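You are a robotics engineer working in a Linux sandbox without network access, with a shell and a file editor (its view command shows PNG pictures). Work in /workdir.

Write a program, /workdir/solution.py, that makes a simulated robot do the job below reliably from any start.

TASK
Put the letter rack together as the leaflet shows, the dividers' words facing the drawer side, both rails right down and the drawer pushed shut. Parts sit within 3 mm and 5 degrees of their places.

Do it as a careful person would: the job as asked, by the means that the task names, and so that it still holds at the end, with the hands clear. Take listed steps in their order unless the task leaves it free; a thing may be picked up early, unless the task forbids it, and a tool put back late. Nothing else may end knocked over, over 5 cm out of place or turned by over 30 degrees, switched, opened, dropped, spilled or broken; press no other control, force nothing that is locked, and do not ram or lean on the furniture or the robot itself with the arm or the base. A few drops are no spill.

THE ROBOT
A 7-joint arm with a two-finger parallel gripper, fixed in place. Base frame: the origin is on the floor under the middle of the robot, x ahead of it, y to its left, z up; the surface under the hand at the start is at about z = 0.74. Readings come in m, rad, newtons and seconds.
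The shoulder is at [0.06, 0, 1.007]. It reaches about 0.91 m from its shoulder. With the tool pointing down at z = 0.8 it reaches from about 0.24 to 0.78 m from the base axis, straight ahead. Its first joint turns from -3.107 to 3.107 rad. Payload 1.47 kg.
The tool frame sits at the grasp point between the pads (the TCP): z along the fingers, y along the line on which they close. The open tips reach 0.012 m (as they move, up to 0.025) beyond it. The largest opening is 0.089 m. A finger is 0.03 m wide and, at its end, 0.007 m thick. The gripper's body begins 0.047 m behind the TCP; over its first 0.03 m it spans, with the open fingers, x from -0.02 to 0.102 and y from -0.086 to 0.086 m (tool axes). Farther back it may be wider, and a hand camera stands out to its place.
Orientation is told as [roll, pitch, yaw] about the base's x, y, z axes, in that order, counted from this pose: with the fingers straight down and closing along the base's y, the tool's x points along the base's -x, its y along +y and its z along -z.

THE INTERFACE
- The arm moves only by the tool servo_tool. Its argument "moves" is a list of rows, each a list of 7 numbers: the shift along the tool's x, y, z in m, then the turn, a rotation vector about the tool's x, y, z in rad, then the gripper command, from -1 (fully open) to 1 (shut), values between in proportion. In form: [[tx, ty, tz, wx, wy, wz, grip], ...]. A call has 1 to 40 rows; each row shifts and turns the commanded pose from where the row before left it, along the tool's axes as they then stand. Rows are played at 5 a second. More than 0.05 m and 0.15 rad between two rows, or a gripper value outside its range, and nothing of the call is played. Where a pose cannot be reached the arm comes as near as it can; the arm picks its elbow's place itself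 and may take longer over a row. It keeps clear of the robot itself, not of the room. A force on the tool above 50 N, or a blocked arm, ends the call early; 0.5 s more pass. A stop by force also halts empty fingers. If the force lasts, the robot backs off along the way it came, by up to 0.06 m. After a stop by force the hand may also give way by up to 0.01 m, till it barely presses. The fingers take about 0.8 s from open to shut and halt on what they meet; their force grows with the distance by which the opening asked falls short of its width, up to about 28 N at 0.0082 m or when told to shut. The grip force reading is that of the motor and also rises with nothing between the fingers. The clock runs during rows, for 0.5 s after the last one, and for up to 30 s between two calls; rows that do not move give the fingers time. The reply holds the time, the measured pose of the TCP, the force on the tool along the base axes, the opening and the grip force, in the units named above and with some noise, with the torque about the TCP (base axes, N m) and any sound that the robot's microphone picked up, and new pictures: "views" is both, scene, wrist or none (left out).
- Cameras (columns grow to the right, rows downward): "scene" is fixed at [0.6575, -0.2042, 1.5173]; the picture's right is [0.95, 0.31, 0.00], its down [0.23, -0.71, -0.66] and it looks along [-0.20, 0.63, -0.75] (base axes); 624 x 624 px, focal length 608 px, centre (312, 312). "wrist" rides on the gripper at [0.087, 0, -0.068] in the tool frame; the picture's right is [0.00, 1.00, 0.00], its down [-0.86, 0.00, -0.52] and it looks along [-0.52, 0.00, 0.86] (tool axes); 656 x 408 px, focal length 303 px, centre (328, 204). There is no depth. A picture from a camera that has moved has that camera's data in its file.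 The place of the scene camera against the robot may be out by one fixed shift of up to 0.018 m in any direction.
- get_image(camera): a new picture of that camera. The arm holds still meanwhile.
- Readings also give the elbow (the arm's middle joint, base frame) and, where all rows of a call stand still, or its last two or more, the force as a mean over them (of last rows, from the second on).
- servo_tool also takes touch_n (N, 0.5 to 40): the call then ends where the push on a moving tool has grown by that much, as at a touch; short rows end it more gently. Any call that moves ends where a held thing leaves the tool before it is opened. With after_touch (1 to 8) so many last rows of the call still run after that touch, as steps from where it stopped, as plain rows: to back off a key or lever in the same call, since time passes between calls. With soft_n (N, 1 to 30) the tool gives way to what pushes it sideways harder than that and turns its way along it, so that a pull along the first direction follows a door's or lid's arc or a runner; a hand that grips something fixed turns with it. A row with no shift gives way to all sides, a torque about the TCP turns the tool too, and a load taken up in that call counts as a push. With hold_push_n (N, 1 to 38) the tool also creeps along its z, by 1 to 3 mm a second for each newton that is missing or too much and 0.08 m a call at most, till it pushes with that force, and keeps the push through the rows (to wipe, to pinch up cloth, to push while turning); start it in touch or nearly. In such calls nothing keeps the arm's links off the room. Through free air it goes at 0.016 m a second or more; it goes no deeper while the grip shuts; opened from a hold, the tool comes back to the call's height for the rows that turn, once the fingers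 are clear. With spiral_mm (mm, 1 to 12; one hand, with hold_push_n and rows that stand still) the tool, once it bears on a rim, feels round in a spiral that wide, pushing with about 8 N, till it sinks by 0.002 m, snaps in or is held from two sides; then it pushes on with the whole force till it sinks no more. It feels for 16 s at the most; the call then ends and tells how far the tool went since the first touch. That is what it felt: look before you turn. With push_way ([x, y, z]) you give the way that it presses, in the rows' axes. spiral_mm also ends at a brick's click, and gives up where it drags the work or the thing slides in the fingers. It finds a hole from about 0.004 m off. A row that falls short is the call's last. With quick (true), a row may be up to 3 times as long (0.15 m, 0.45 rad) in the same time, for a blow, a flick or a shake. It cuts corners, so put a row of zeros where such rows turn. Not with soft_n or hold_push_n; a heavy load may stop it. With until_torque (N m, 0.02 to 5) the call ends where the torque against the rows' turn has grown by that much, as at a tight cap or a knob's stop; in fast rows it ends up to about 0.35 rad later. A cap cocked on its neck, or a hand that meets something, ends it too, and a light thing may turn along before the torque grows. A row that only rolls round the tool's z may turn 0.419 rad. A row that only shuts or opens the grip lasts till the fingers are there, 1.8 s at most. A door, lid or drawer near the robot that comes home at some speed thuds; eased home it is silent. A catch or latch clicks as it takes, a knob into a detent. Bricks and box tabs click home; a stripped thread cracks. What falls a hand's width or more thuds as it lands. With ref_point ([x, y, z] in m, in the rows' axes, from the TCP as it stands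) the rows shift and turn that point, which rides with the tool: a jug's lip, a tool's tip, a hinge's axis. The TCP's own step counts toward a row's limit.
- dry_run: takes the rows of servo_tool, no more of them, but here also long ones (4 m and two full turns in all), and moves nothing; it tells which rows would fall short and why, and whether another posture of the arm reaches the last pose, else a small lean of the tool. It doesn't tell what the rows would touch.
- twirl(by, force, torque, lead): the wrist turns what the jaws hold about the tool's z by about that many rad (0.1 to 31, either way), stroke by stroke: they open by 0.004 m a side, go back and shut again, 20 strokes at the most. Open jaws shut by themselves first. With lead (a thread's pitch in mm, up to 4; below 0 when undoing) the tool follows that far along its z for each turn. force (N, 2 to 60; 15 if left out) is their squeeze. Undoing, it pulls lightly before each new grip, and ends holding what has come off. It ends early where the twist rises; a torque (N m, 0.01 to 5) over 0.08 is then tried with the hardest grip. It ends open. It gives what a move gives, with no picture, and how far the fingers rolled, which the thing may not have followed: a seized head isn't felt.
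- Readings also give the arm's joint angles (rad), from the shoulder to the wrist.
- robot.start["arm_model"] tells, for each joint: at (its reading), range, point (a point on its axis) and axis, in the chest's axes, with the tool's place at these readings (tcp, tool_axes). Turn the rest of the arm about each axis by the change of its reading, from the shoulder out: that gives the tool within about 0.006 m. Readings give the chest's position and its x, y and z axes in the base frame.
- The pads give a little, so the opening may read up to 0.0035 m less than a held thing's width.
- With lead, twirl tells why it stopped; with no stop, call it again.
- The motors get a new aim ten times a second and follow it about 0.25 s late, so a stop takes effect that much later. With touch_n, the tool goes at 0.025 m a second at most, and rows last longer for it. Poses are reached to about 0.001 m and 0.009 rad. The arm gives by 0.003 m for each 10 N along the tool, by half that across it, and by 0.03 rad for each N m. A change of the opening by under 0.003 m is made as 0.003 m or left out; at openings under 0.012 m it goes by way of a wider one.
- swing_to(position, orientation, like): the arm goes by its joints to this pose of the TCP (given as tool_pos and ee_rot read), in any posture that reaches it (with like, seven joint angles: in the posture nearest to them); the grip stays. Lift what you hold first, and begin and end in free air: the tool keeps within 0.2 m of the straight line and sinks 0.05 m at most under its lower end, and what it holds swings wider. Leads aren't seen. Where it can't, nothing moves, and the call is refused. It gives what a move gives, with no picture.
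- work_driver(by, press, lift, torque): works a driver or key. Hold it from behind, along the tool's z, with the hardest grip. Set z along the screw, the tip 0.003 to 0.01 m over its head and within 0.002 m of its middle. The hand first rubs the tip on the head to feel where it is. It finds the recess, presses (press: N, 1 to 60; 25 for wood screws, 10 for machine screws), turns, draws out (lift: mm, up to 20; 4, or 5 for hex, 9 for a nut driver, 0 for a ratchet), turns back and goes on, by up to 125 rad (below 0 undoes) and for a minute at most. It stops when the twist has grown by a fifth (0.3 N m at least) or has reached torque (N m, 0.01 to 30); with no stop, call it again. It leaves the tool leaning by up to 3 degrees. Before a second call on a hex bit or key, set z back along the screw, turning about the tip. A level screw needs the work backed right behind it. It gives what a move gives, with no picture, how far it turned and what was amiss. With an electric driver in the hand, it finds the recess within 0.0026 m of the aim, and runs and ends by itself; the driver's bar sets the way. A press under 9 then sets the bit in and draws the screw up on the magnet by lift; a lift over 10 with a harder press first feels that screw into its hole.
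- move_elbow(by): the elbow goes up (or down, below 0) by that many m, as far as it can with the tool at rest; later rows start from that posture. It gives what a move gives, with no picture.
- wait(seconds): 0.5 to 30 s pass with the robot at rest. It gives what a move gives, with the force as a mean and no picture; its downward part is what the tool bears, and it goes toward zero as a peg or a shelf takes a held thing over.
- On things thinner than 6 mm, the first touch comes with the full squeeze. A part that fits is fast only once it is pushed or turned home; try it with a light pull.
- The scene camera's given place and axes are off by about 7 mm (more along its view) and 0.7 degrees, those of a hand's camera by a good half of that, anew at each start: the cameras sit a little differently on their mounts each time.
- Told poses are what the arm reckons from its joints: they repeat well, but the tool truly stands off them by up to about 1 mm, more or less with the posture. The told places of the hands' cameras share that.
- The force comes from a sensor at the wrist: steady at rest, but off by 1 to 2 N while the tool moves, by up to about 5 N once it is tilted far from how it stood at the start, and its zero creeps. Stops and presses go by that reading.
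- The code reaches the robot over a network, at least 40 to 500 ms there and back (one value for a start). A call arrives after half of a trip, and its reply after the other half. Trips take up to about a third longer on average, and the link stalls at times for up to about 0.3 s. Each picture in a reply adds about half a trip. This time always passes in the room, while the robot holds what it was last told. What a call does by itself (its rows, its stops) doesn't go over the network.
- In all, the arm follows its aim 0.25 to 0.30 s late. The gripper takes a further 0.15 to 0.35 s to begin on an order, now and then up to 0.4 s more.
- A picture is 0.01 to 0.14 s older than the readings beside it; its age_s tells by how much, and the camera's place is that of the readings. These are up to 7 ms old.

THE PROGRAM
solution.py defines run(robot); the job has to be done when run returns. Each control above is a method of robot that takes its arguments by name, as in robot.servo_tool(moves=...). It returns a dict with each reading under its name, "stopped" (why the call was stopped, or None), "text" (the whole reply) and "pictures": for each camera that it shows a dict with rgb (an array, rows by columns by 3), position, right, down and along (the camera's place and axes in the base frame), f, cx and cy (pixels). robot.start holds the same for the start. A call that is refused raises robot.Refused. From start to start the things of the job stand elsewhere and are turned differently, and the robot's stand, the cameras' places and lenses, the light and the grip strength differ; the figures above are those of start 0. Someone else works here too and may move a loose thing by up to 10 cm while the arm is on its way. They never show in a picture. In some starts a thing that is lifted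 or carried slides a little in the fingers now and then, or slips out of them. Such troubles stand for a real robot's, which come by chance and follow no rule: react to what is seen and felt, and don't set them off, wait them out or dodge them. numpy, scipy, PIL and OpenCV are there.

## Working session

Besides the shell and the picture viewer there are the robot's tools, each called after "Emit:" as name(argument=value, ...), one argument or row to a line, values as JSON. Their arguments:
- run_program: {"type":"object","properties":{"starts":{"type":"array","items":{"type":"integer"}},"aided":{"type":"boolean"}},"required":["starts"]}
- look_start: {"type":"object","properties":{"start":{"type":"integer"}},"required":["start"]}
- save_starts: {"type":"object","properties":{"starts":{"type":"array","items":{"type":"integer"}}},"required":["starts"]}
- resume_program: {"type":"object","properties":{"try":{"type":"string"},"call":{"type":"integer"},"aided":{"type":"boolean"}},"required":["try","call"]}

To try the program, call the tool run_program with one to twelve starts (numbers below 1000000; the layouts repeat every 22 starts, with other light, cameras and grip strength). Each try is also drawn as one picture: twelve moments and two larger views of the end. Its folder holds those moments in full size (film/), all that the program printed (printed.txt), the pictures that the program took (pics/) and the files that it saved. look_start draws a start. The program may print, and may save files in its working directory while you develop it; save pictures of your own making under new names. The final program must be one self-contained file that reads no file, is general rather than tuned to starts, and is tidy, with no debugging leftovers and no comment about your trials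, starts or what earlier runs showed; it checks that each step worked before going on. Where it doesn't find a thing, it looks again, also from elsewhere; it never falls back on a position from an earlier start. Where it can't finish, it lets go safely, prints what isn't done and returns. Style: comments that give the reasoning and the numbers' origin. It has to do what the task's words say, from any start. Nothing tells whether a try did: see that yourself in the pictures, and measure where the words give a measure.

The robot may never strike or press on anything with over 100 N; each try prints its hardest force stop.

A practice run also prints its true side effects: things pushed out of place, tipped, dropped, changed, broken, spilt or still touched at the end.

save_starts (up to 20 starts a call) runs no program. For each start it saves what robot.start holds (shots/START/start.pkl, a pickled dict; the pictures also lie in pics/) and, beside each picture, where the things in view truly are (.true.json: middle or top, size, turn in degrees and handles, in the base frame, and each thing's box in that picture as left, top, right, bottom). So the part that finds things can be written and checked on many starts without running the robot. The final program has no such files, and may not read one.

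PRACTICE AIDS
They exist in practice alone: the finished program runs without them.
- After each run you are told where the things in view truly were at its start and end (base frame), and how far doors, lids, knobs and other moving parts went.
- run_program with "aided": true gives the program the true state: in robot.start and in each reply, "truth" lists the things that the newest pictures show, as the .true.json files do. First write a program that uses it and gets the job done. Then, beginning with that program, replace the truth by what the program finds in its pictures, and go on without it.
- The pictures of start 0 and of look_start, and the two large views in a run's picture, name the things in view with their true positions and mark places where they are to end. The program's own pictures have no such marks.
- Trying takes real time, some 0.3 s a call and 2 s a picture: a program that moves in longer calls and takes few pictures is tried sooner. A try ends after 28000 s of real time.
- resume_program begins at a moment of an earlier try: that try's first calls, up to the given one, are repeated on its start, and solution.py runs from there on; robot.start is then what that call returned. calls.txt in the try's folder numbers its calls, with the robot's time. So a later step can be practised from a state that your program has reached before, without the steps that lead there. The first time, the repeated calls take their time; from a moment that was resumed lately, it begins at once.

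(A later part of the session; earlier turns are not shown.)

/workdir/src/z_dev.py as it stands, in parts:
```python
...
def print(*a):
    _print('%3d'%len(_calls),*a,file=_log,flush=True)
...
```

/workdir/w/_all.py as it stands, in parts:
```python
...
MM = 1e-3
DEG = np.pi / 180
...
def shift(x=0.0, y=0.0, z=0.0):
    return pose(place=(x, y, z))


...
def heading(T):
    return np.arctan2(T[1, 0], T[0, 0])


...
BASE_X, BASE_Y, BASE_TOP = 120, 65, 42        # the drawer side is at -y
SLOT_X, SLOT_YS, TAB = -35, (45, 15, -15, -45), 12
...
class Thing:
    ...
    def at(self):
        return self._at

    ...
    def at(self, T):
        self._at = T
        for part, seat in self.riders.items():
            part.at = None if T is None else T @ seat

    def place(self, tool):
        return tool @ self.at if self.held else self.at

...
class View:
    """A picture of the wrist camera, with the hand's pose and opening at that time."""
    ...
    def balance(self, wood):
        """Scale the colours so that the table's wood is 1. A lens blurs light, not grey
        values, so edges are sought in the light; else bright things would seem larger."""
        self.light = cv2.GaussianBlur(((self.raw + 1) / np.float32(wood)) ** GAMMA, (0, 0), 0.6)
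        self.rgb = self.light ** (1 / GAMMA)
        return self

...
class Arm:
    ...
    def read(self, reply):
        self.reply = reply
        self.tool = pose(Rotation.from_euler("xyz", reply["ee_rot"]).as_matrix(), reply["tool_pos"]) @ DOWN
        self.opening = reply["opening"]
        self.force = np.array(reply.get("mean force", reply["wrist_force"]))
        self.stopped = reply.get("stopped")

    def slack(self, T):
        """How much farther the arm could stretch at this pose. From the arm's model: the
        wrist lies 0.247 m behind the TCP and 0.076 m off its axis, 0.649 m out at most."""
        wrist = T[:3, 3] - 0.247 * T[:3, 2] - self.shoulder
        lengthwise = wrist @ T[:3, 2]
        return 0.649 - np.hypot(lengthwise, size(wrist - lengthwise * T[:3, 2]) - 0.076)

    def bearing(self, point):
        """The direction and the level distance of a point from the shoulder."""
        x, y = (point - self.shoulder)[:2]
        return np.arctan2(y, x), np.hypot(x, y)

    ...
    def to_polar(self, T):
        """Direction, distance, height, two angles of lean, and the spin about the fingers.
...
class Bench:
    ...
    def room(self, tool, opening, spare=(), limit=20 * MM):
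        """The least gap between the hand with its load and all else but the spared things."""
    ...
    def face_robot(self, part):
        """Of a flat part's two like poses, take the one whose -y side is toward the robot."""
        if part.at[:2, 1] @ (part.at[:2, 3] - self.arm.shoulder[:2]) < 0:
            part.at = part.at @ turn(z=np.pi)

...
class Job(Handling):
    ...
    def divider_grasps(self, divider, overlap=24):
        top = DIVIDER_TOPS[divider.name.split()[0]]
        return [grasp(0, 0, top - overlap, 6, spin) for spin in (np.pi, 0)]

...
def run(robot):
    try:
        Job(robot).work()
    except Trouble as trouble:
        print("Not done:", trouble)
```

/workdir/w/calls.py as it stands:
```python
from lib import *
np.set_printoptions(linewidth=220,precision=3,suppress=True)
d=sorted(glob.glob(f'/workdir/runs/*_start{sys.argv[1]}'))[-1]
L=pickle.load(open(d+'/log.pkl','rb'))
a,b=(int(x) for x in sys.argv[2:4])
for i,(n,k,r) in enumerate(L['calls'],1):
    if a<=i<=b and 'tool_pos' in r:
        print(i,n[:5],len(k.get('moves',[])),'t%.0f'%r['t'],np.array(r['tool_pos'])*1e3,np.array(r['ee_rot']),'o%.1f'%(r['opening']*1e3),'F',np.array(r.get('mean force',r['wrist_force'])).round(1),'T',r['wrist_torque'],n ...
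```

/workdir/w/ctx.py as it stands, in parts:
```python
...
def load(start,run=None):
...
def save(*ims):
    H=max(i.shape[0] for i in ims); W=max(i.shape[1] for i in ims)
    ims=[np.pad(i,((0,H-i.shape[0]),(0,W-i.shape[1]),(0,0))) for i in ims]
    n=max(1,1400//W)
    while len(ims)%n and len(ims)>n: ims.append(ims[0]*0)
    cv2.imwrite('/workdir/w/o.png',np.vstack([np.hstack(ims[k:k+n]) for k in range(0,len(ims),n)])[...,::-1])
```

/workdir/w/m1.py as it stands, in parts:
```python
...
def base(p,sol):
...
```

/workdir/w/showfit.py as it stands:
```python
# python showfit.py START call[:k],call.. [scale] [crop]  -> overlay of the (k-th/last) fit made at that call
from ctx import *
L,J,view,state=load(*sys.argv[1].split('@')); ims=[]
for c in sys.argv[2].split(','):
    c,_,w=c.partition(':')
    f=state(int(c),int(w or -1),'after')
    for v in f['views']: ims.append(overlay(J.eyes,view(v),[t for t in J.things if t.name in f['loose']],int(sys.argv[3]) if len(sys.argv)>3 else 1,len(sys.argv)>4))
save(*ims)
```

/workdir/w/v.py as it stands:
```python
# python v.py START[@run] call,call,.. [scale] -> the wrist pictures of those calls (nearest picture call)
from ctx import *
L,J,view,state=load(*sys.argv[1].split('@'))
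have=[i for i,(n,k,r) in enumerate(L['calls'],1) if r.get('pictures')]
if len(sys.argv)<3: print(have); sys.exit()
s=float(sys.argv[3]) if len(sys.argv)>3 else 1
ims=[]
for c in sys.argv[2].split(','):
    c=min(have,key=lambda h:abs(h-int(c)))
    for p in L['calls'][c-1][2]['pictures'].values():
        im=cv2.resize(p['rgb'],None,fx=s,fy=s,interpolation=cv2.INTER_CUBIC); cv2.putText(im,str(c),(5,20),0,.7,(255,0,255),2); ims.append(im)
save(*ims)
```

View /workdir/w/o1.png

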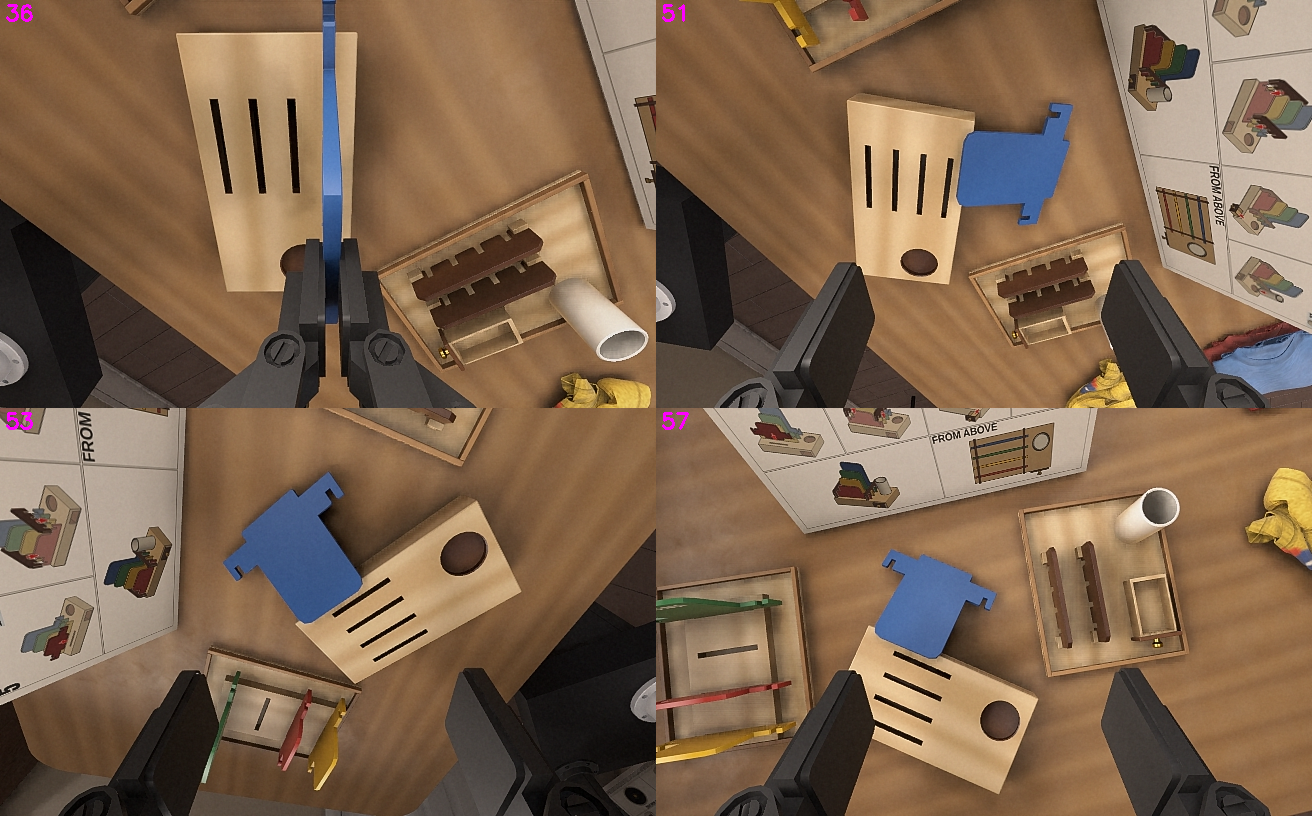

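View /workdir/w/o.png

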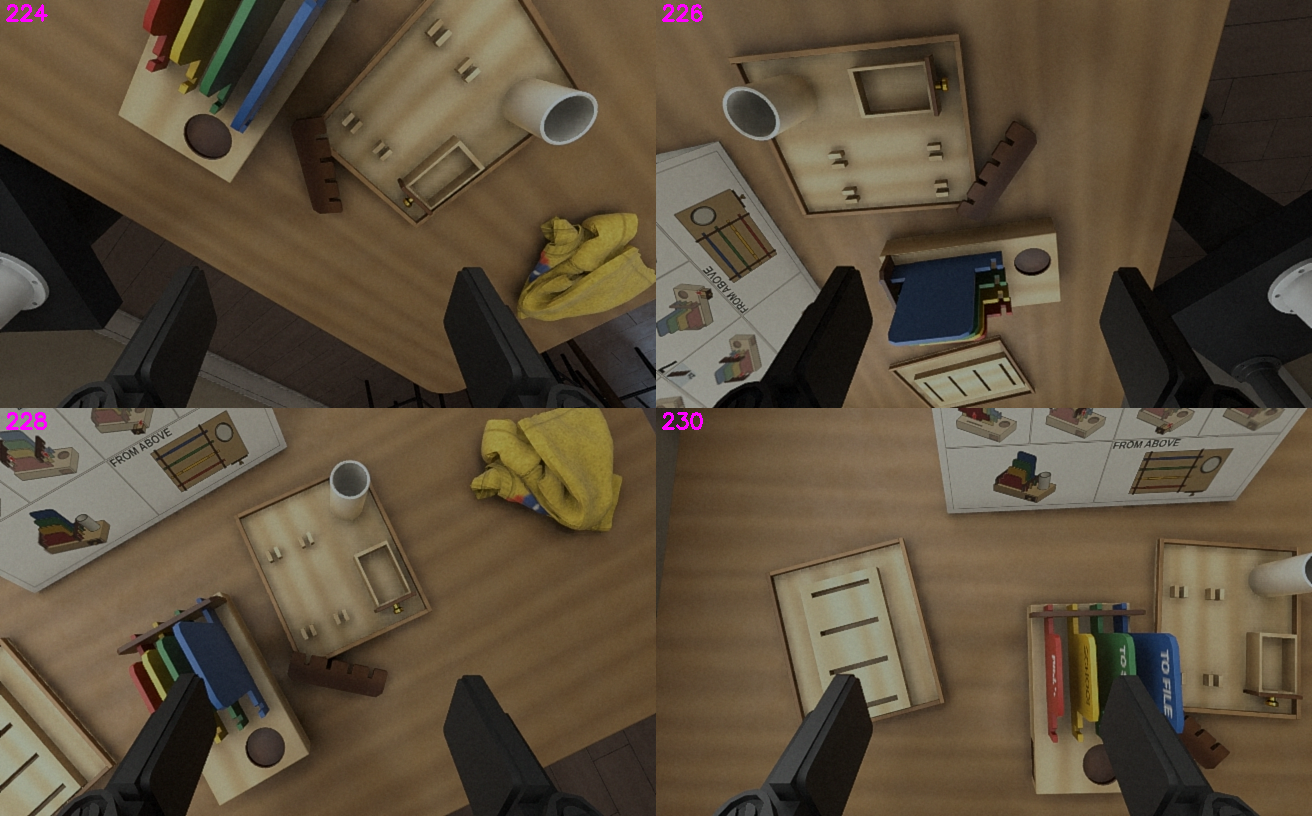

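```bash
cd /workdir && sed -n 1,30p runs/018_start24/dev.txt | cut -c1-170; echo; sed -n 1,70p runs/018_start36/dev.txt | cut -c1-170
```

```text
  0 STEP find_all t 0.0
  6   spot base: [0.83 0.36] 0.98
 12   calibrate 0.90 [ 1.2 -2.8  3.2 -3.5  3.7  6.7  1.8] table 0.7394
 12   spot fittings tray: [0.36 0.15 0.15] 0.56
 12   spot blue divider: [0.51] 0.83
 12   spot green divider: [0.58] 0.74
 12   spot yellow divider: [0.45] 0.53
 12   spot red divider: [0.37] 0.78
 12   spot first rail: [0.73 0.67] 0.90
 12   spot second rail: [0.67] 0.88
 12   spot drawer: [0.43 0.08 0.06] 0.79
 12   spot pen cup: [0.64 0.04] 0.81
 12 STEP place_tray t 35.1
 12 STEP bring_base t 35.1
 12   pull [ -43. -246.    0.] cost 30
 17     pulled stopped in row 19: the force on the tool changed b [ 0.3 -1.1  1.2] [-10.5 -57.5  -0.2]
 18     pulled stopped in row 18: the force on the tool changed b [ 0.4 -0.7  0.1] [ -9.2 -51.1   0.2]
 19     pulled stopped in row 13: the force on the tool changed b [0.4 0.  0.4] [ -7.  -27.7   0.3]
 20     pulled stopped in row 12: the force on the tool changed b [ 0.2 -0.5  0.9] [ -3.4 -27.2  -0.2]
 21     pulled stopped in row 21: the force on the tool changed b [-0.4  0.1  0.1] [ -9.9 -59.    0.3]
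 22     pulled None [ 1.  11.7  8.2] [ -3.4 -24.5   0.1]
 25   spot base: [0.81 0.38] 0.98
 25   against the guess [ 11.779 -26.078   0.229  -0.051  -0.008  13.245]
 25 STEP bring_base t 85.0
 25   pull [ 102. -228.    0.] cost 18
 30     pulled stopped in row 12: the force on the tool changed b [ 0.2 -0.5  1.5] [ 15.5 -30.2   0. ]
 31     pulled stopped in row 9: the force on the tool changed by [-0.2 -0.2  0.1] [ 11.1 -16.4   0.4]
 32     pulled stopped in row 17: the force on the tool changed b [ 0.  -0.1  0. ] [ 21.5 -45.3  -0.1]
 33     pulled stopped in row 39: the force on the tool changed b [0.2 0.1 0.2] [  52.8 -126.1    0.5]
 34     pulled None [-4.3  7.2  5.3] [  5.5 -11.   -0.1]

  0 STEP find_all t 0.0
  6   spot base: [0.68 0.34] 0.98
 12   calibrate 0.95 [-2.4  3.5  5.  -4.6  1.1  0.1  3.2] table 0.7395
 12   spot fittings tray: [0.53 0.19 0.1 ] 0.78
 12   spot blue divider: [0.36 0.12 0.1 ] 0.78
 12   spot green divider: [0.77] 0.86
 12   spot yellow divider: [0.37] 0.58
 12   spot red divider: [0.36 0.33 0.23] 0.80
 12   spot first rail: [0.65 0.36 0.19] 0.88
 12   spot second rail: [0.36 0.19 0.07] 0.63
 12   spot drawer: [0.56 0.18 0.06] 0.87
 12   spot pen cup: [0.63] 0.93
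 12 STEP place_tray t 35.0
 12 STEP bring_base t 35.0
 12   pull [ -52. -108.    0.] cost 4
 17     pulled stopped in row 8: the force on the tool passed its [ 0.  -0.2  0.2] [-11.2 -17.5  -6.7]
 18     pulled None [-0.3  1.1  2. ] [ -45.7 -100.   -28.6]
 21   spot base: [0.43 0.26] 0.73
 21   against the guess [-50.355  86.13    0.214  -0.019  -0.073   2.109]
 21 STEP bring_base t 71.8
 21   pull [-224.   87.    0.] cost 100
 26     pulled stopped in row 14: the force on the tool changed b [ 0.2 -0.1  0.4] [-35.9  14.   -0.1]
 27     pulled stopped in row 20: the force on the tool changed b [ 0.2 -0.1  1. ] [-57.9  22.1   0. ]
 28     pulled stopped in row 8: the force on the tool changed by [-0.5 -0.1  1.2] [-14.7   7.    0.3]
 29     pulled stopped in row 13: the force on the tool changed b [-0.1  0.1  0.4] [-31.7  12.9   0.1]
 30     pulled stopped in row 15: the force on the tool changed b [-0.3  0.   0.2] [-36.6  14.6   0.3]
 31     pulled stopped in row 8: the force on the tool changed by [-0.1 -0.1 -0.1] [-12.6   6.    0.1]
 32     pulled stopped in row 11: the force on the tool changed b [ 0.3 -0.2  0.2] [-21.7   9.    0.3]
 33     pulled None [ 7.4 -1.3  9.1] [-15.    5.3   0.1]
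 36   spot base: [0.66 0.3 ] 0.91
 36   against the guess [ -1.168 -13.81    0.228  -0.024  -0.042   7.769]
 36 STEP put_divider blue divider t 111.2
 37   room -1.0
 37 TROUBLE the hand has no room
 40 STEP put_divider blue divider t 117.5
 41   room -1.0
 41 TROUBLE the hand has no room
 44 STEP put_divider blue divider t 123.7
 45   room -1.0
 45 TROUBLE the hand has no room
 48 STEP put_divider blue divider t 129.7
 49   room -1.0
 49 TROUBLE the hand has no room
 52 STEP put_divider blue divider t 135.8
 53   room -1.0
 53 TROUBLE the hand has no room
 53 Not done: the hand has no room
 53 real 158 cpu 16 sim 137
```

View /workdir/runs/018_start36/film.png

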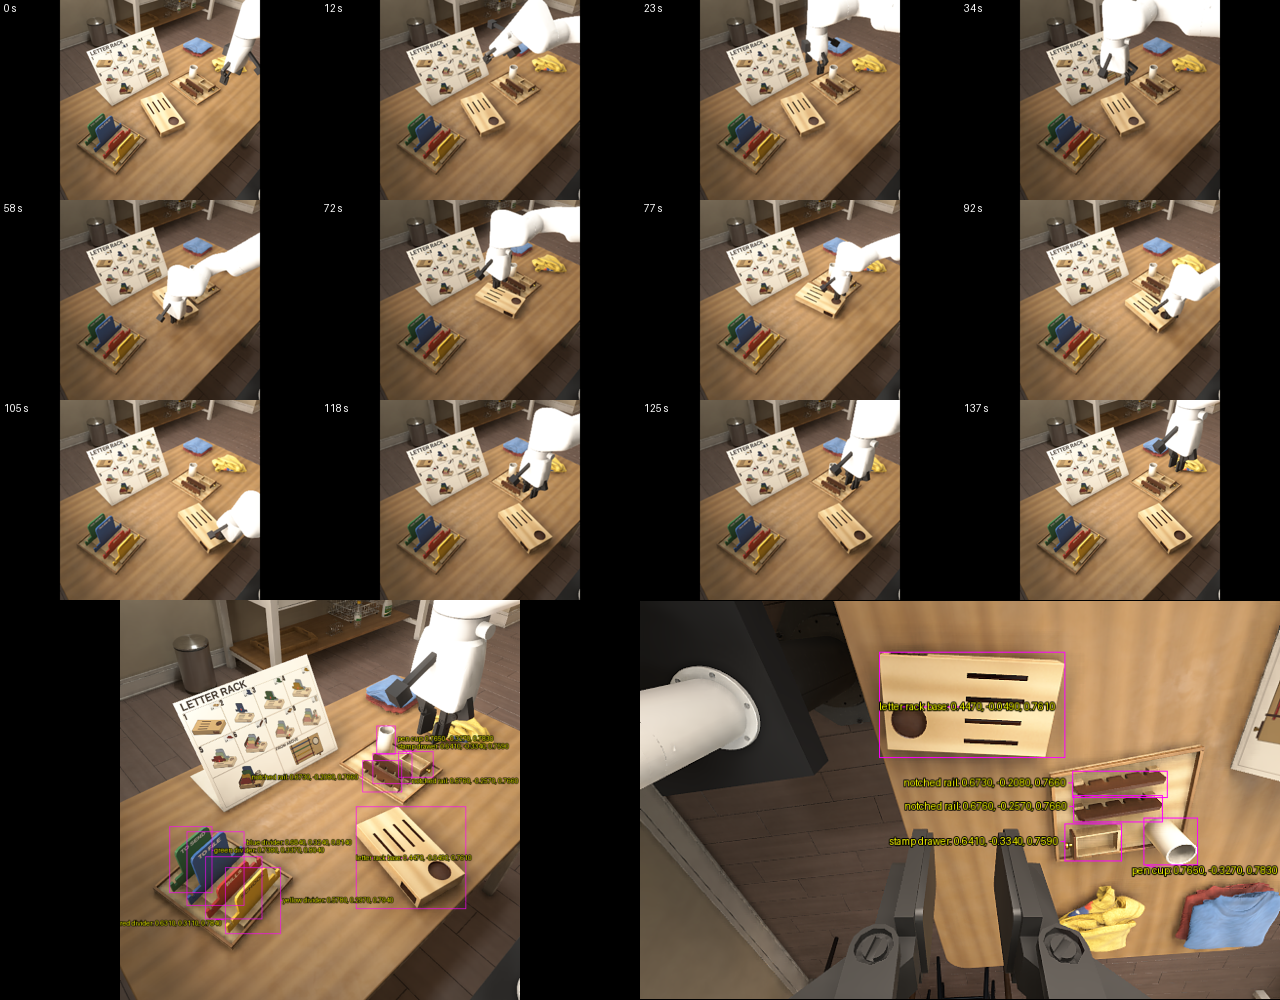

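```bash
cd /workdir/w && python calls.py 36 12 22; cat ../runs/018_start36/printed.txt; python - <<'EOF'
from ctx import *
L,J,view,state=load('36')
for c in (12,21,36):
    f=state(c,-1,'after'); print(c,[(t.name,(t.at[:3,3]*1e3).round(),round(heading(t.at)/DEG)) for t in (J.base,*J.trays,J.cup) if t.at is not None])
ims=[cv2.imread(f'/workdir/runs/018_start36/film/{n}')[150:500,100:600,::-1] for n in sorted(__import__('os').listdir('/workdir/runs/018_start36/film'))[3:7]]
save(*ims)
EOF
```

```text
12 servo 2 t35 [ 623.5   96.8 1028.2] [ 0.002 -0.003 -1.168] o88.8 F [ 0.2 -0.   0.1] T [0.0, 0.02, 0.01]  
13 servo 1 t50 [ 623.5   96.8 1028.2] [ 0.002 -0.003 -1.168] o0.0 F [0.1 0.  0.1] T [-0.01, 0.0, 0.01]  
14 servo 13 t53 [554.1  46.6 824.2] [-0.002 -0.002 -1.479] o0.0 F [0.1 0.  0.4] T [0.02, 0.0, 0.01]  
15 servo 2 t54 [554.   46.2 824.1] [ 0.    -0.002 -1.48 ] o0.0 F [ 0.1 -0.   0.1] T [-0.02, 0.0, 0.01]  
16 servo 13 t58 [555.   45.6 799.9] [-0.002 -0.002 -1.48 ] o0.0 F [0. 0. 0.] T [0.0, 0.0, 0.01]  
17 servo 33 t60 [543.8  28.1 793.2] [ 0.004 -0.002 -1.476] o0.0 F [ 0.  -0.2  0.2] T [0.03, 0.01, 0.01]  stopped in row 8: the force on the tool passed its
18 servo 28 t66 [498.1 -71.9 764.6] [ 0.004  0.002 -1.471] o0.0 F [-0.3  1.1  2. ] T [-0.01, 0.02, 0.0]  
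19 servo 3 t67 [497.  -72.  799.2] [ 0.004  0.002 -1.471] o0.0 F [-0.2  0.   0.1] T [-0.01, -0.02, 0.01]  
20 servo 15 t71 [583.4  17.1 985.4] [ 0.003 -0.002 -1.616] o0.0 F [ 0.2 -0.4  0.5] T [0.04, 0.03, 0.0]  
21 servo 2 t72 [582.9  17.5 985.4] [ 0.003 -0.002 -1.614] o0.0 F [-0.1 -0.1  0.3] T [0.01, 0.0, 0.0]  
22 servo 1 t74 [583.   17.5 985.4] [ 0.003  0.    -1.614] o0.0 F [-0.1 -0.1  0.2] T [-0.01, 0.0, 0.0]  
12 [('base', array([642.,  44., 739.]), 165), ('fittings tray', array([ 682., -254.,  740.]), 87), ('pen cup', array([ 750., -313.,  745.]), -1)]
21 [('base', array([718., -80., 740.]), 14), ('divider tray', array([672., 313., 739.]), -76), ('fittings tray', array([ 682., -254.,  740.]), 87), ('pen cup', array([ 750., -313.,  745.]), -1)]
36 [('base', array([517., -63., 740.]), -11), ('divider tray', array([672., 313., 739.]), -76), ('fittings tray', array([ 682., -254.,  740.]), 87), ('pen cup', array([ 750., -313.,  745.]), -1)]
```

View /workdir/w/o.png

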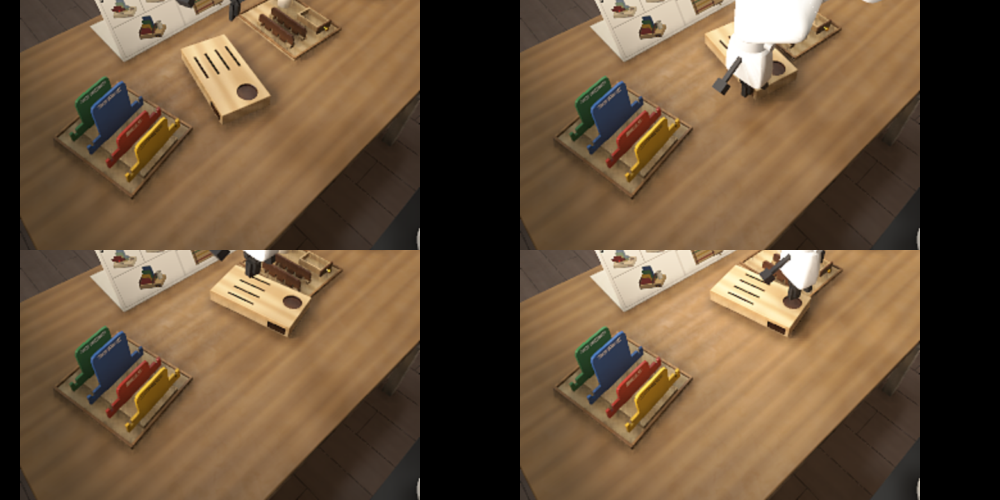

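```bash
cd /workdir/w && cat > ck.py <<'EOF'
from ctx import *
import os
def checkpoint(run,call):
    t_=[l.split()[-1] for l in open(f'/workdir/runs/{run}/dev.txt') if 'STEP' in l and l.split()[0]==str(call)][-1]
    c=pickle.load(open(sorted(glob.glob(f'/workdir/runs/{run}/check_{float(t_):.1f}_*.pkl'))[0],'rb'))
    L,s,view,state=load(run.split('start')[1],run[:3])
    s.__dict__.update(c['job']); s.arm.read(L['calls'][call-1][2] if call else L['start']); s.arm.__dict__.update(c['arm']); s.eyes.__dict__.update(c['eyes'])
    s.overview=[View(dict(rgb=a,f=f,cx=m[0]+.5,cy=m[1]+.5),T,0.089).balance(s.wood) for a,f,m,T in c['ov']]
    for t in s.things: t.at,t.held,t.last=c['at'][t.name]
    s.seats.update({t:c['seats'][t.name] for t in s.things if t.name in c['seats']})
    return L,s,view,state
def tell(J):
    for t in J.things:
        if t.at is not None:
            T=t.place(J.arm.tool); print('%15s'%t.name,((T[:3,3]-[0,0,J.table])*1e3).round(),'yaw',round(heading(T)/DEG),'polar',np.round(J.arm.bearing(T[:3,3]),3),'held'*t.held)
EOF
python - <<'EOF'
from ck import *
L,J,view,state=checkpoint('018_start36',36); tell(J)
d=J.dividers[0]; J.face_robot(d)
slot = shift(SLOT_X * MM, SLOT_YS[0] * MM, (BASE_TOP - TAB) * MM)
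for g in J.divider_grasps(d):
    for T in (d.at@g, shift(z=.02)@d.at@g, J.base.at@slot@g): print(J.arm.slack(T),J.arm.to_polar(T), J.room(T,.024,[d]))
print()
for c in (12,25,37):
    try: L,J,view,state=checkpoint('018_start24',c); tell(J); print()
    except Exception as e: print(e)
EOF
grep -n STEP ../runs/018_start24/dev.txt | head -5
```

```text
           base [449. -49.   1.] yaw 169 polar [-0.126  0.392] 
   blue divider [686. 324.   8.] yaw -76 polar [0.478 0.705] 
  green divider [739. 337.   8.] yaw 104 polar [0.461 0.758] 
 yellow divider [582. 275.   7.] yaw 106 polar [0.484 0.59 ] 
    red divider [634. 304.   8.] yaw 104 polar [0.487 0.649] 
     first rail [ 668. -233.    6.] yaw 177 polar [-0.367  0.651] 
    second rail [ 670. -183.    7.] yaw -1 polar [-0.291  0.637] 
         drawer [ 625. -306.    6.] yaw -93 polar [-0.497  0.643] 
        pen cup [ 750. -313.    6.] yaw -1 polar [-0.426  0.757] 
   divider tray [672. 313.   0.] yaw -76 polar [0.473 0.687] 
  fittings tray [ 682. -254.    0.] yaw 87 polar [-0.388  0.672] 
0.008754934574707551 [ 0.478  0.705  0.882 -0.    -0.     1.338] 0.02
0.004663425219185946 [ 0.478  0.705  0.902 -0.    -0.     1.338] 0.02
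0.2700193280570162 [-0.238  0.426  0.905 -0.     0.001  0.04 ] 0.02
0.008754934574707551 [ 0.478  0.705  0.882 -0.    -0.    -1.804] 0.02
0.004663425219185946 [ 0.478  0.705  0.902 -0.    -0.    -1.804] 0.02
0.2700193280570162 [-0.238  0.426  0.905 -0.     0.001 -3.102] 0.02

           base [536. 372.   0.] yaw 56 polar [0.663 0.604] 
   blue divider [406. 555.   8.] yaw -49 polar [1.014 0.654] 
  green divider [448. 591.   8.] yaw 131 polar [0.991 0.707] 
 yellow divider [325. 480.   7.] yaw 131 polar [1.067 0.548] 
    red divider [367. 516.   7.] yaw 131 polar [1.035 0.6  ] 
     first rail [743. 189.   7.] yaw 31 polar [0.27  0.708] 
    second rail [716. 232.   7.] yaw 31 polar [0.34  0.696] 
         drawer [748. 104.   6.] yaw -59 polar [0.15  0.696] 
        pen cup [855. 169.   6.] yaw 0 polar [0.209 0.813] 
   divider tray [395. 543.   0.] yaw -49 polar [1.018 0.638] 
  fittings tray [761. 176.  -0.] yaw 121 polar [0.246 0.723] 

           base [490. 140.   0.] yaw 46 polar [0.315 0.452] 
   blue divider [406. 555.   8.] yaw -49 polar [1.014 0.654] 
  green divider [448. 591.   8.] yaw 131 polar [0.991 0.707] 
 yellow divider [325. 480.   7.] yaw 131 polar [1.067 0.548] 
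    red divider [367. 516.   7.] yaw 131 polar [1.035 0.6  ] 
     first rail [743. 189.   7.] yaw 31 polar [0.27  0.708] 
    second rail [716. 232.   7.] yaw 31 polar [0.34  0.696] 
         drawer [748. 104.   6.] yaw -59 polar [0.15  0.696] 
        pen cup [855. 169.   6.] yaw 0 polar [0.209 0.813] 
   divider tray [395. 543.   0.] yaw -49 polar [1.018 0.638] 
  fittings tray [761. 176.  -0.] yaw 121 polar [0.246 0.723] 

           base [551.   0.   0.] yaw -17 polar [0.    0.491] 
   blue divider [406. 555.   8.] yaw -49 polar [1.014 0.654] 
  green divider [448. 591.   8.] yaw 131 polar [0.991 0.707] 
 yellow divider [325. 480.   7.] yaw 131 polar [1.067 0.548] 
    red divider [367. 516.   7.] yaw 131 polar [1.035 0.6  ] 
     first rail [743. 189.   7.] yaw 31 polar [0.27  0.708] 
    second rail [716. 232.   7.] yaw 31 polar [0.34  0.696] 
         drawer [748. 104.   6.] yaw -59 polar [0.15  0.696] 
        pen cup [855. 169.   6.] yaw 0 polar [0.209 0.813] 
   divider tray [395. 543.   0.] yaw -49 polar [1.018 0.638] 
  fittings tray [761. 176.  -0.] yaw 121 polar [0.246 0.723] 

1:  0 STEP find_all t 0.0
13: 12 STEP place_tray t 35.1
14: 12 STEP bring_base t 35.1
24: 25 STEP bring_base t 85.0
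33: 37 STEP put_divider blue divider t 134.6
```

View /workdir/runs/018_start24/film.png

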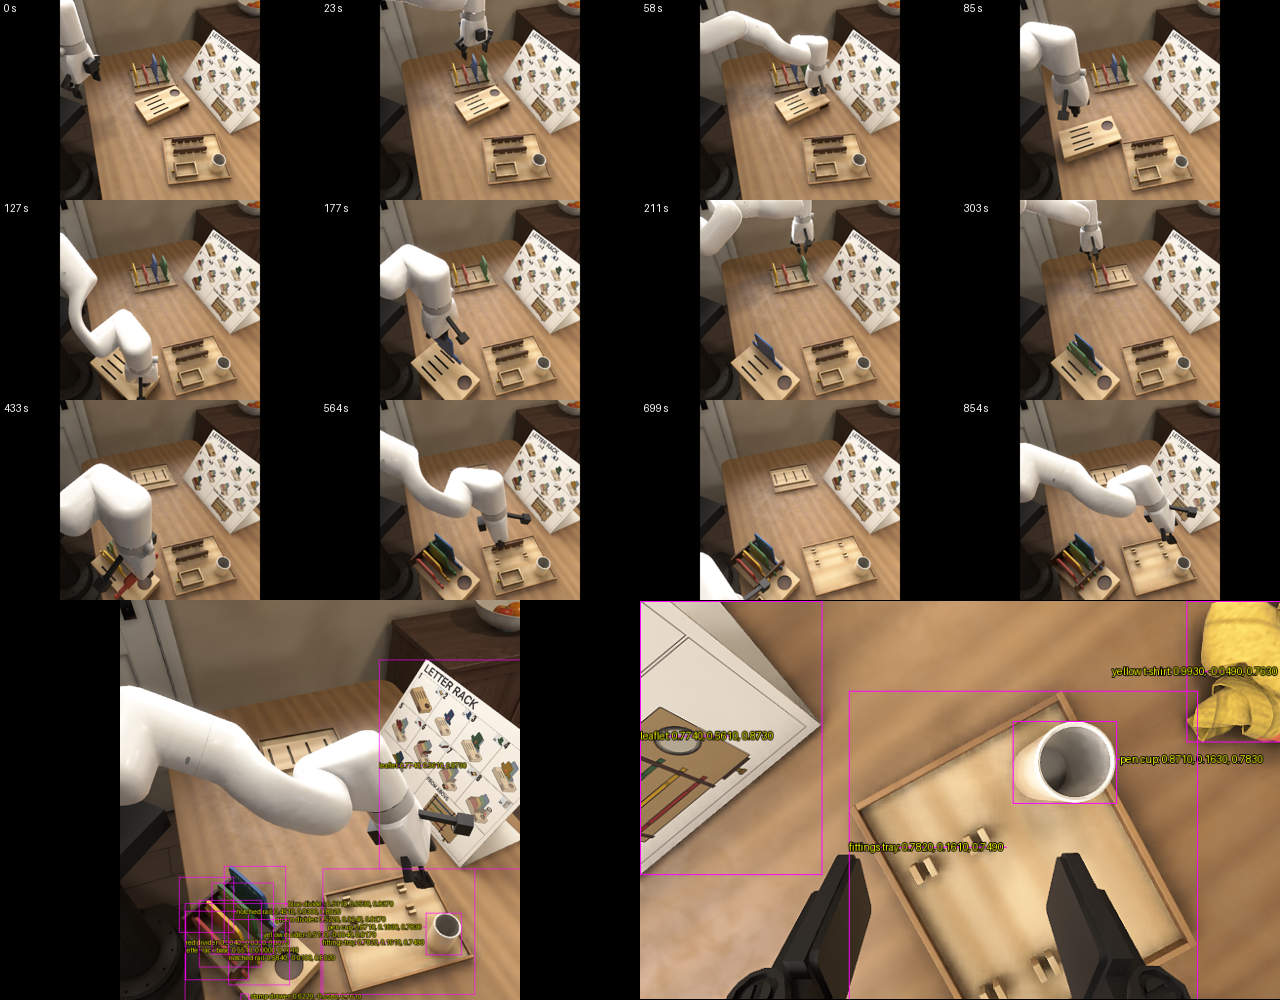

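```bash
cd /workdir && for s in 33 35; do grep -B9 -A12 "does not go down" runs/018_start$s/dev.txt | grep -v scan | cut -c1-190; echo; done; grep -B8 -A22 "base is not where" runs/018_start29/dev.txt | cut -c1-190; sed -n 1,40p runs/018_start31/dev.txt | cut -c1-150
```

```text
 99   room 3.6 [-0.002 -0.    -1.999] [-0.001 -0.002  0.379]
103   inspect red divider 0.81 [ 0.952 -0.57   0.861 -0.256  0.152  0.139]
103   words 1.28 seen 1.00
105   took red divider: opening 6.1 [-0.54 -0.24  0.3 ]
109   sight [0.72 0.65] part [ 0.214  0.304 -0.006 -0.056 -0.018  0.04 ] base [ 0.234 -0.183  0.316  0.067  0.098 -0.012]
111   sight [0.81 0.66] part [ 0.036  0.165  0.019  0.094 -0.034 -0.104] base [-0.488 -0.279 -0.095 -0.094  0.247  0.205]
114   in [-0.339 -0.173  9.965 -0.12   4.207  0.236] stopped in row 9: the force on the tool changed by as much as was asked; the commanded pose now lies on the row's line, as far along as t
114 TROUBLE the red divider does not go down
116 STEP regrip red divider t 417.4
119   set down [ 3.391  0.368  1.725 -0.075 -1.179 -0.001] [-0.21 -0.17  0.59]
122   took red divider: opening 6.1 [-0.03 -0.43 -0.18]
123 STEP put_divider red divider t 433.6
125   sight [0.79 0.68] part [-0.766  0.308  0.031 -0.032 -0.057  0.049] base [ 0.259  0.323  0.047  0.07  -0.073 -0.147]
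127   sight [0.79 0.67] part [ 0.034  0.147  0.029  0.099 -0.035 -0.043] base [-0.187  0.102 -0.163 -0.011  0.044  0.026]
131   in [ 0.59  -0.077 -0.715  0.151 -0.349 -0.048] None [-3.53 -0.12  4.36]
134   CHECK red divider 0.85 [-0.096  0.121 -0.338  0.059 -0.055  0.128]
134 STEP put_rail first rail t 461.8
134   room 2.8 [-0.007 -0.002  0.338] [-0.001 -0.    -1.149]

 99   room 3.6 [ 0.002  0.004 -2.078] [-0.005  0.    -0.163]
103   inspect red divider 0.78 [-4.089  0.147  1.076  0.101 -0.054 -0.44 ]
103   words 1.21 seen 1.00
105   took red divider: opening 6.1 [-0.19 -0.38  0.39]
109   sight [0.85 0.67] part [ 0.135  0.178 -0.006 -0.159  0.023 -0.132] base [ 0.271 -0.029 -0.564  0.037  0.073  0.38 ]
111   sight [0.78 0.66] part [-0.003  0.128 -0.005  0.094 -0.004 -0.01 ] base [ 0.048 -0.195  0.392 -0.074 -0.055  0.018]
114   in [-0.414 -0.071  9.242  0.101  4.658  0.078] stopped in row 11: the force on the tool changed by as much as was asked; the commanded pose now lies on the row's line, as far along as 
114 TROUBLE the red divider does not go down
116 STEP regrip red divider t 350.6
119   set down [-2.069 -0.014  1.959  0.046  1.269  0.   ] [-0.16  0.21  0.31]
122   took red divider: opening 6.1 [ 0.02 -0.48  0.6 ]
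123 STEP put_divider red divider t 364.8
125   sight [0.79 0.69] part [ 0.536  0.08   0.042 -0.253 -0.02  -0.109] base [-0.026  0.415  0.084  0.073 -0.003  0.009]
127   sight [0.84 0.7 ] part [ 0.01   0.223  0.032  0.152 -0.028 -0.046] base [ 0.183 -0.335 -0.031 -0.032  0.014  0.18 ]
134   in [-0.794  0.379 -0.773  0.037  0.465 -0.025] None [-5.45  1.18  4.41]
137   CHECK red divider 0.80 [ 0.222 -0.479  0.159 -0.228 -0.227  0.355]
137 STEP put_rail first rail t 391.9
137   room 2.9 [-0.007 -0.004 -2.459] [-0.003  0.003 -1.773]

186   pressed -1.0587066661647384 None [ 0.31 -1.39  8.02]
188   CHECK second rail 0.78 [-0.022 -0.352  0.579  0.256 -0.155  0.399]
188 STEP put_drawer drawer t 528.7
188   room 3.8 [ 0.109 -0.136  0.677] [-0.165  0.059 -1.927]
193   inspect drawer 0.88 [ 0.356  0.148  1.395 -0.015  0.009  0.176]
195   took drawer: opening 50.0 [0.02 0.66 0.1 ]
199   sight [0.5  0.27] part [ 0.131  0.145  0.311 -0.012  0.037  0.02 ] base [ 0.51  -0.604  0.4   -0.025 -0.103  0.313]
199   LOSE base  [478.23  219.268   1.325]
199 TROUBLE the base is not where it was
201 STEP find base t 587.8
205   spot base: [] 0.00
211   spot base: [0.06 0.05 0.05 0.05] 0.18
211 TROUBLE the base is not to be seen
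213 STEP find base t 658.2
217   spot base: [] 0.00
223   spot base: [0.06 0.05 0.05 0.04] 0.18
223 TROUBLE the base is not to be seen
223 Not done: the base is not to be seen
223 real 719 cpu 47 sim 718
  0 STEP find_all t 0.0
  6   spot base: [0.69 0.31] 0.92
 12   calibrate 0.96 [-1.7 -1.3  3.2 -5.3 -1.8  7.5 -4.1] table 0.7419
 12   spot fittings tray: [0.38 0.16 0.14] 0.65
 12   spot blue divider: [] 0.00
 12   spot green divider: [] 0.00
 12   spot yellow divider: [] 0.00
 12   spot red divider: [] 0.00
 12   spot first rail: [0.67 0.61 0.1 ] 0.87
 12   spot second rail: [0.61 0.13 0.09] 0.79
 12   spot drawer: [0.53 0.14 0.14] 0.94
 12   spot pen cup: [0.71 0.06] 0.90
 12   spot blue divider: [] 0.00
 12   spot green divider: [] 0.00
 12   spot yellow divider: [] 0.00
 12   spot red divider: [] 0.00
 12 STEP find blue divider t 17.6
 17   spot blue divider: [] 0.00
 23   spot blue divider: [] 0.00
 23 TROUBLE the blue divider is not to be seen
 26 STEP find blue divider t 74.2
 31   spot blue divider: [0.27 0.27 0.25 0.22] 0.67
 31   found blue divider [  48.758 -102.952   -0.056] -0.05567645955706357
 31 STEP find green divider t 79.6
 36   spot green divider: [0.35 0.23 0.22 0.21] 0.60
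 36   found green divider [ 94.309 -85.375   7.597] 7.597042759404649
 36 STEP find yellow divider t 92.1
 41   spot yellow divider: [0.63 0.59 0.27 0.18] 0.83
 41   found yellow divider [-61.209 -94.106   6.915] 6.915398513258175
 41 STEP find red divider t 106.1
 46   spot red divider: [0.58 0.56 0.53 0.4 ] 0.80
 46   found red divider [ -5.216 -90.121   7.422] 7.422223539184314
 46 STEP place_tray t 116.2
 46 STEP bring_base t 116.2
 46   pull [-60. -92.   0.] cost 3
 53   spot base: [0.64 0.23] 0.84
 53   against the guess [-3.2    0.631  0.615 -0.062  0.077  0.061]
 53 STEP bring_base t 138.7
 53   pull [-85. -85.   0.] cost 4
 58     pulled stopped in row 15: the force on the tool changed b [0.  0.  0.3] [-32.  -29.7  -4.1]
```

```bash
cd /workdir/w && python v.py 31 2,4,6,8,15,17; cp o.png o1.png; python showfit.py 29 199 1; cp o.png o2.png; python v.py 29 199,203,205,209; python - <<'EOF'
import cv2,numpy as np
a=cv2.imread('o2.png'); b=cv2.imread('o.png'); b[:408,:656]=a[:408,:656]; cv2.imwrite('o.png',b)
EOF
```

```text
(no output)
```

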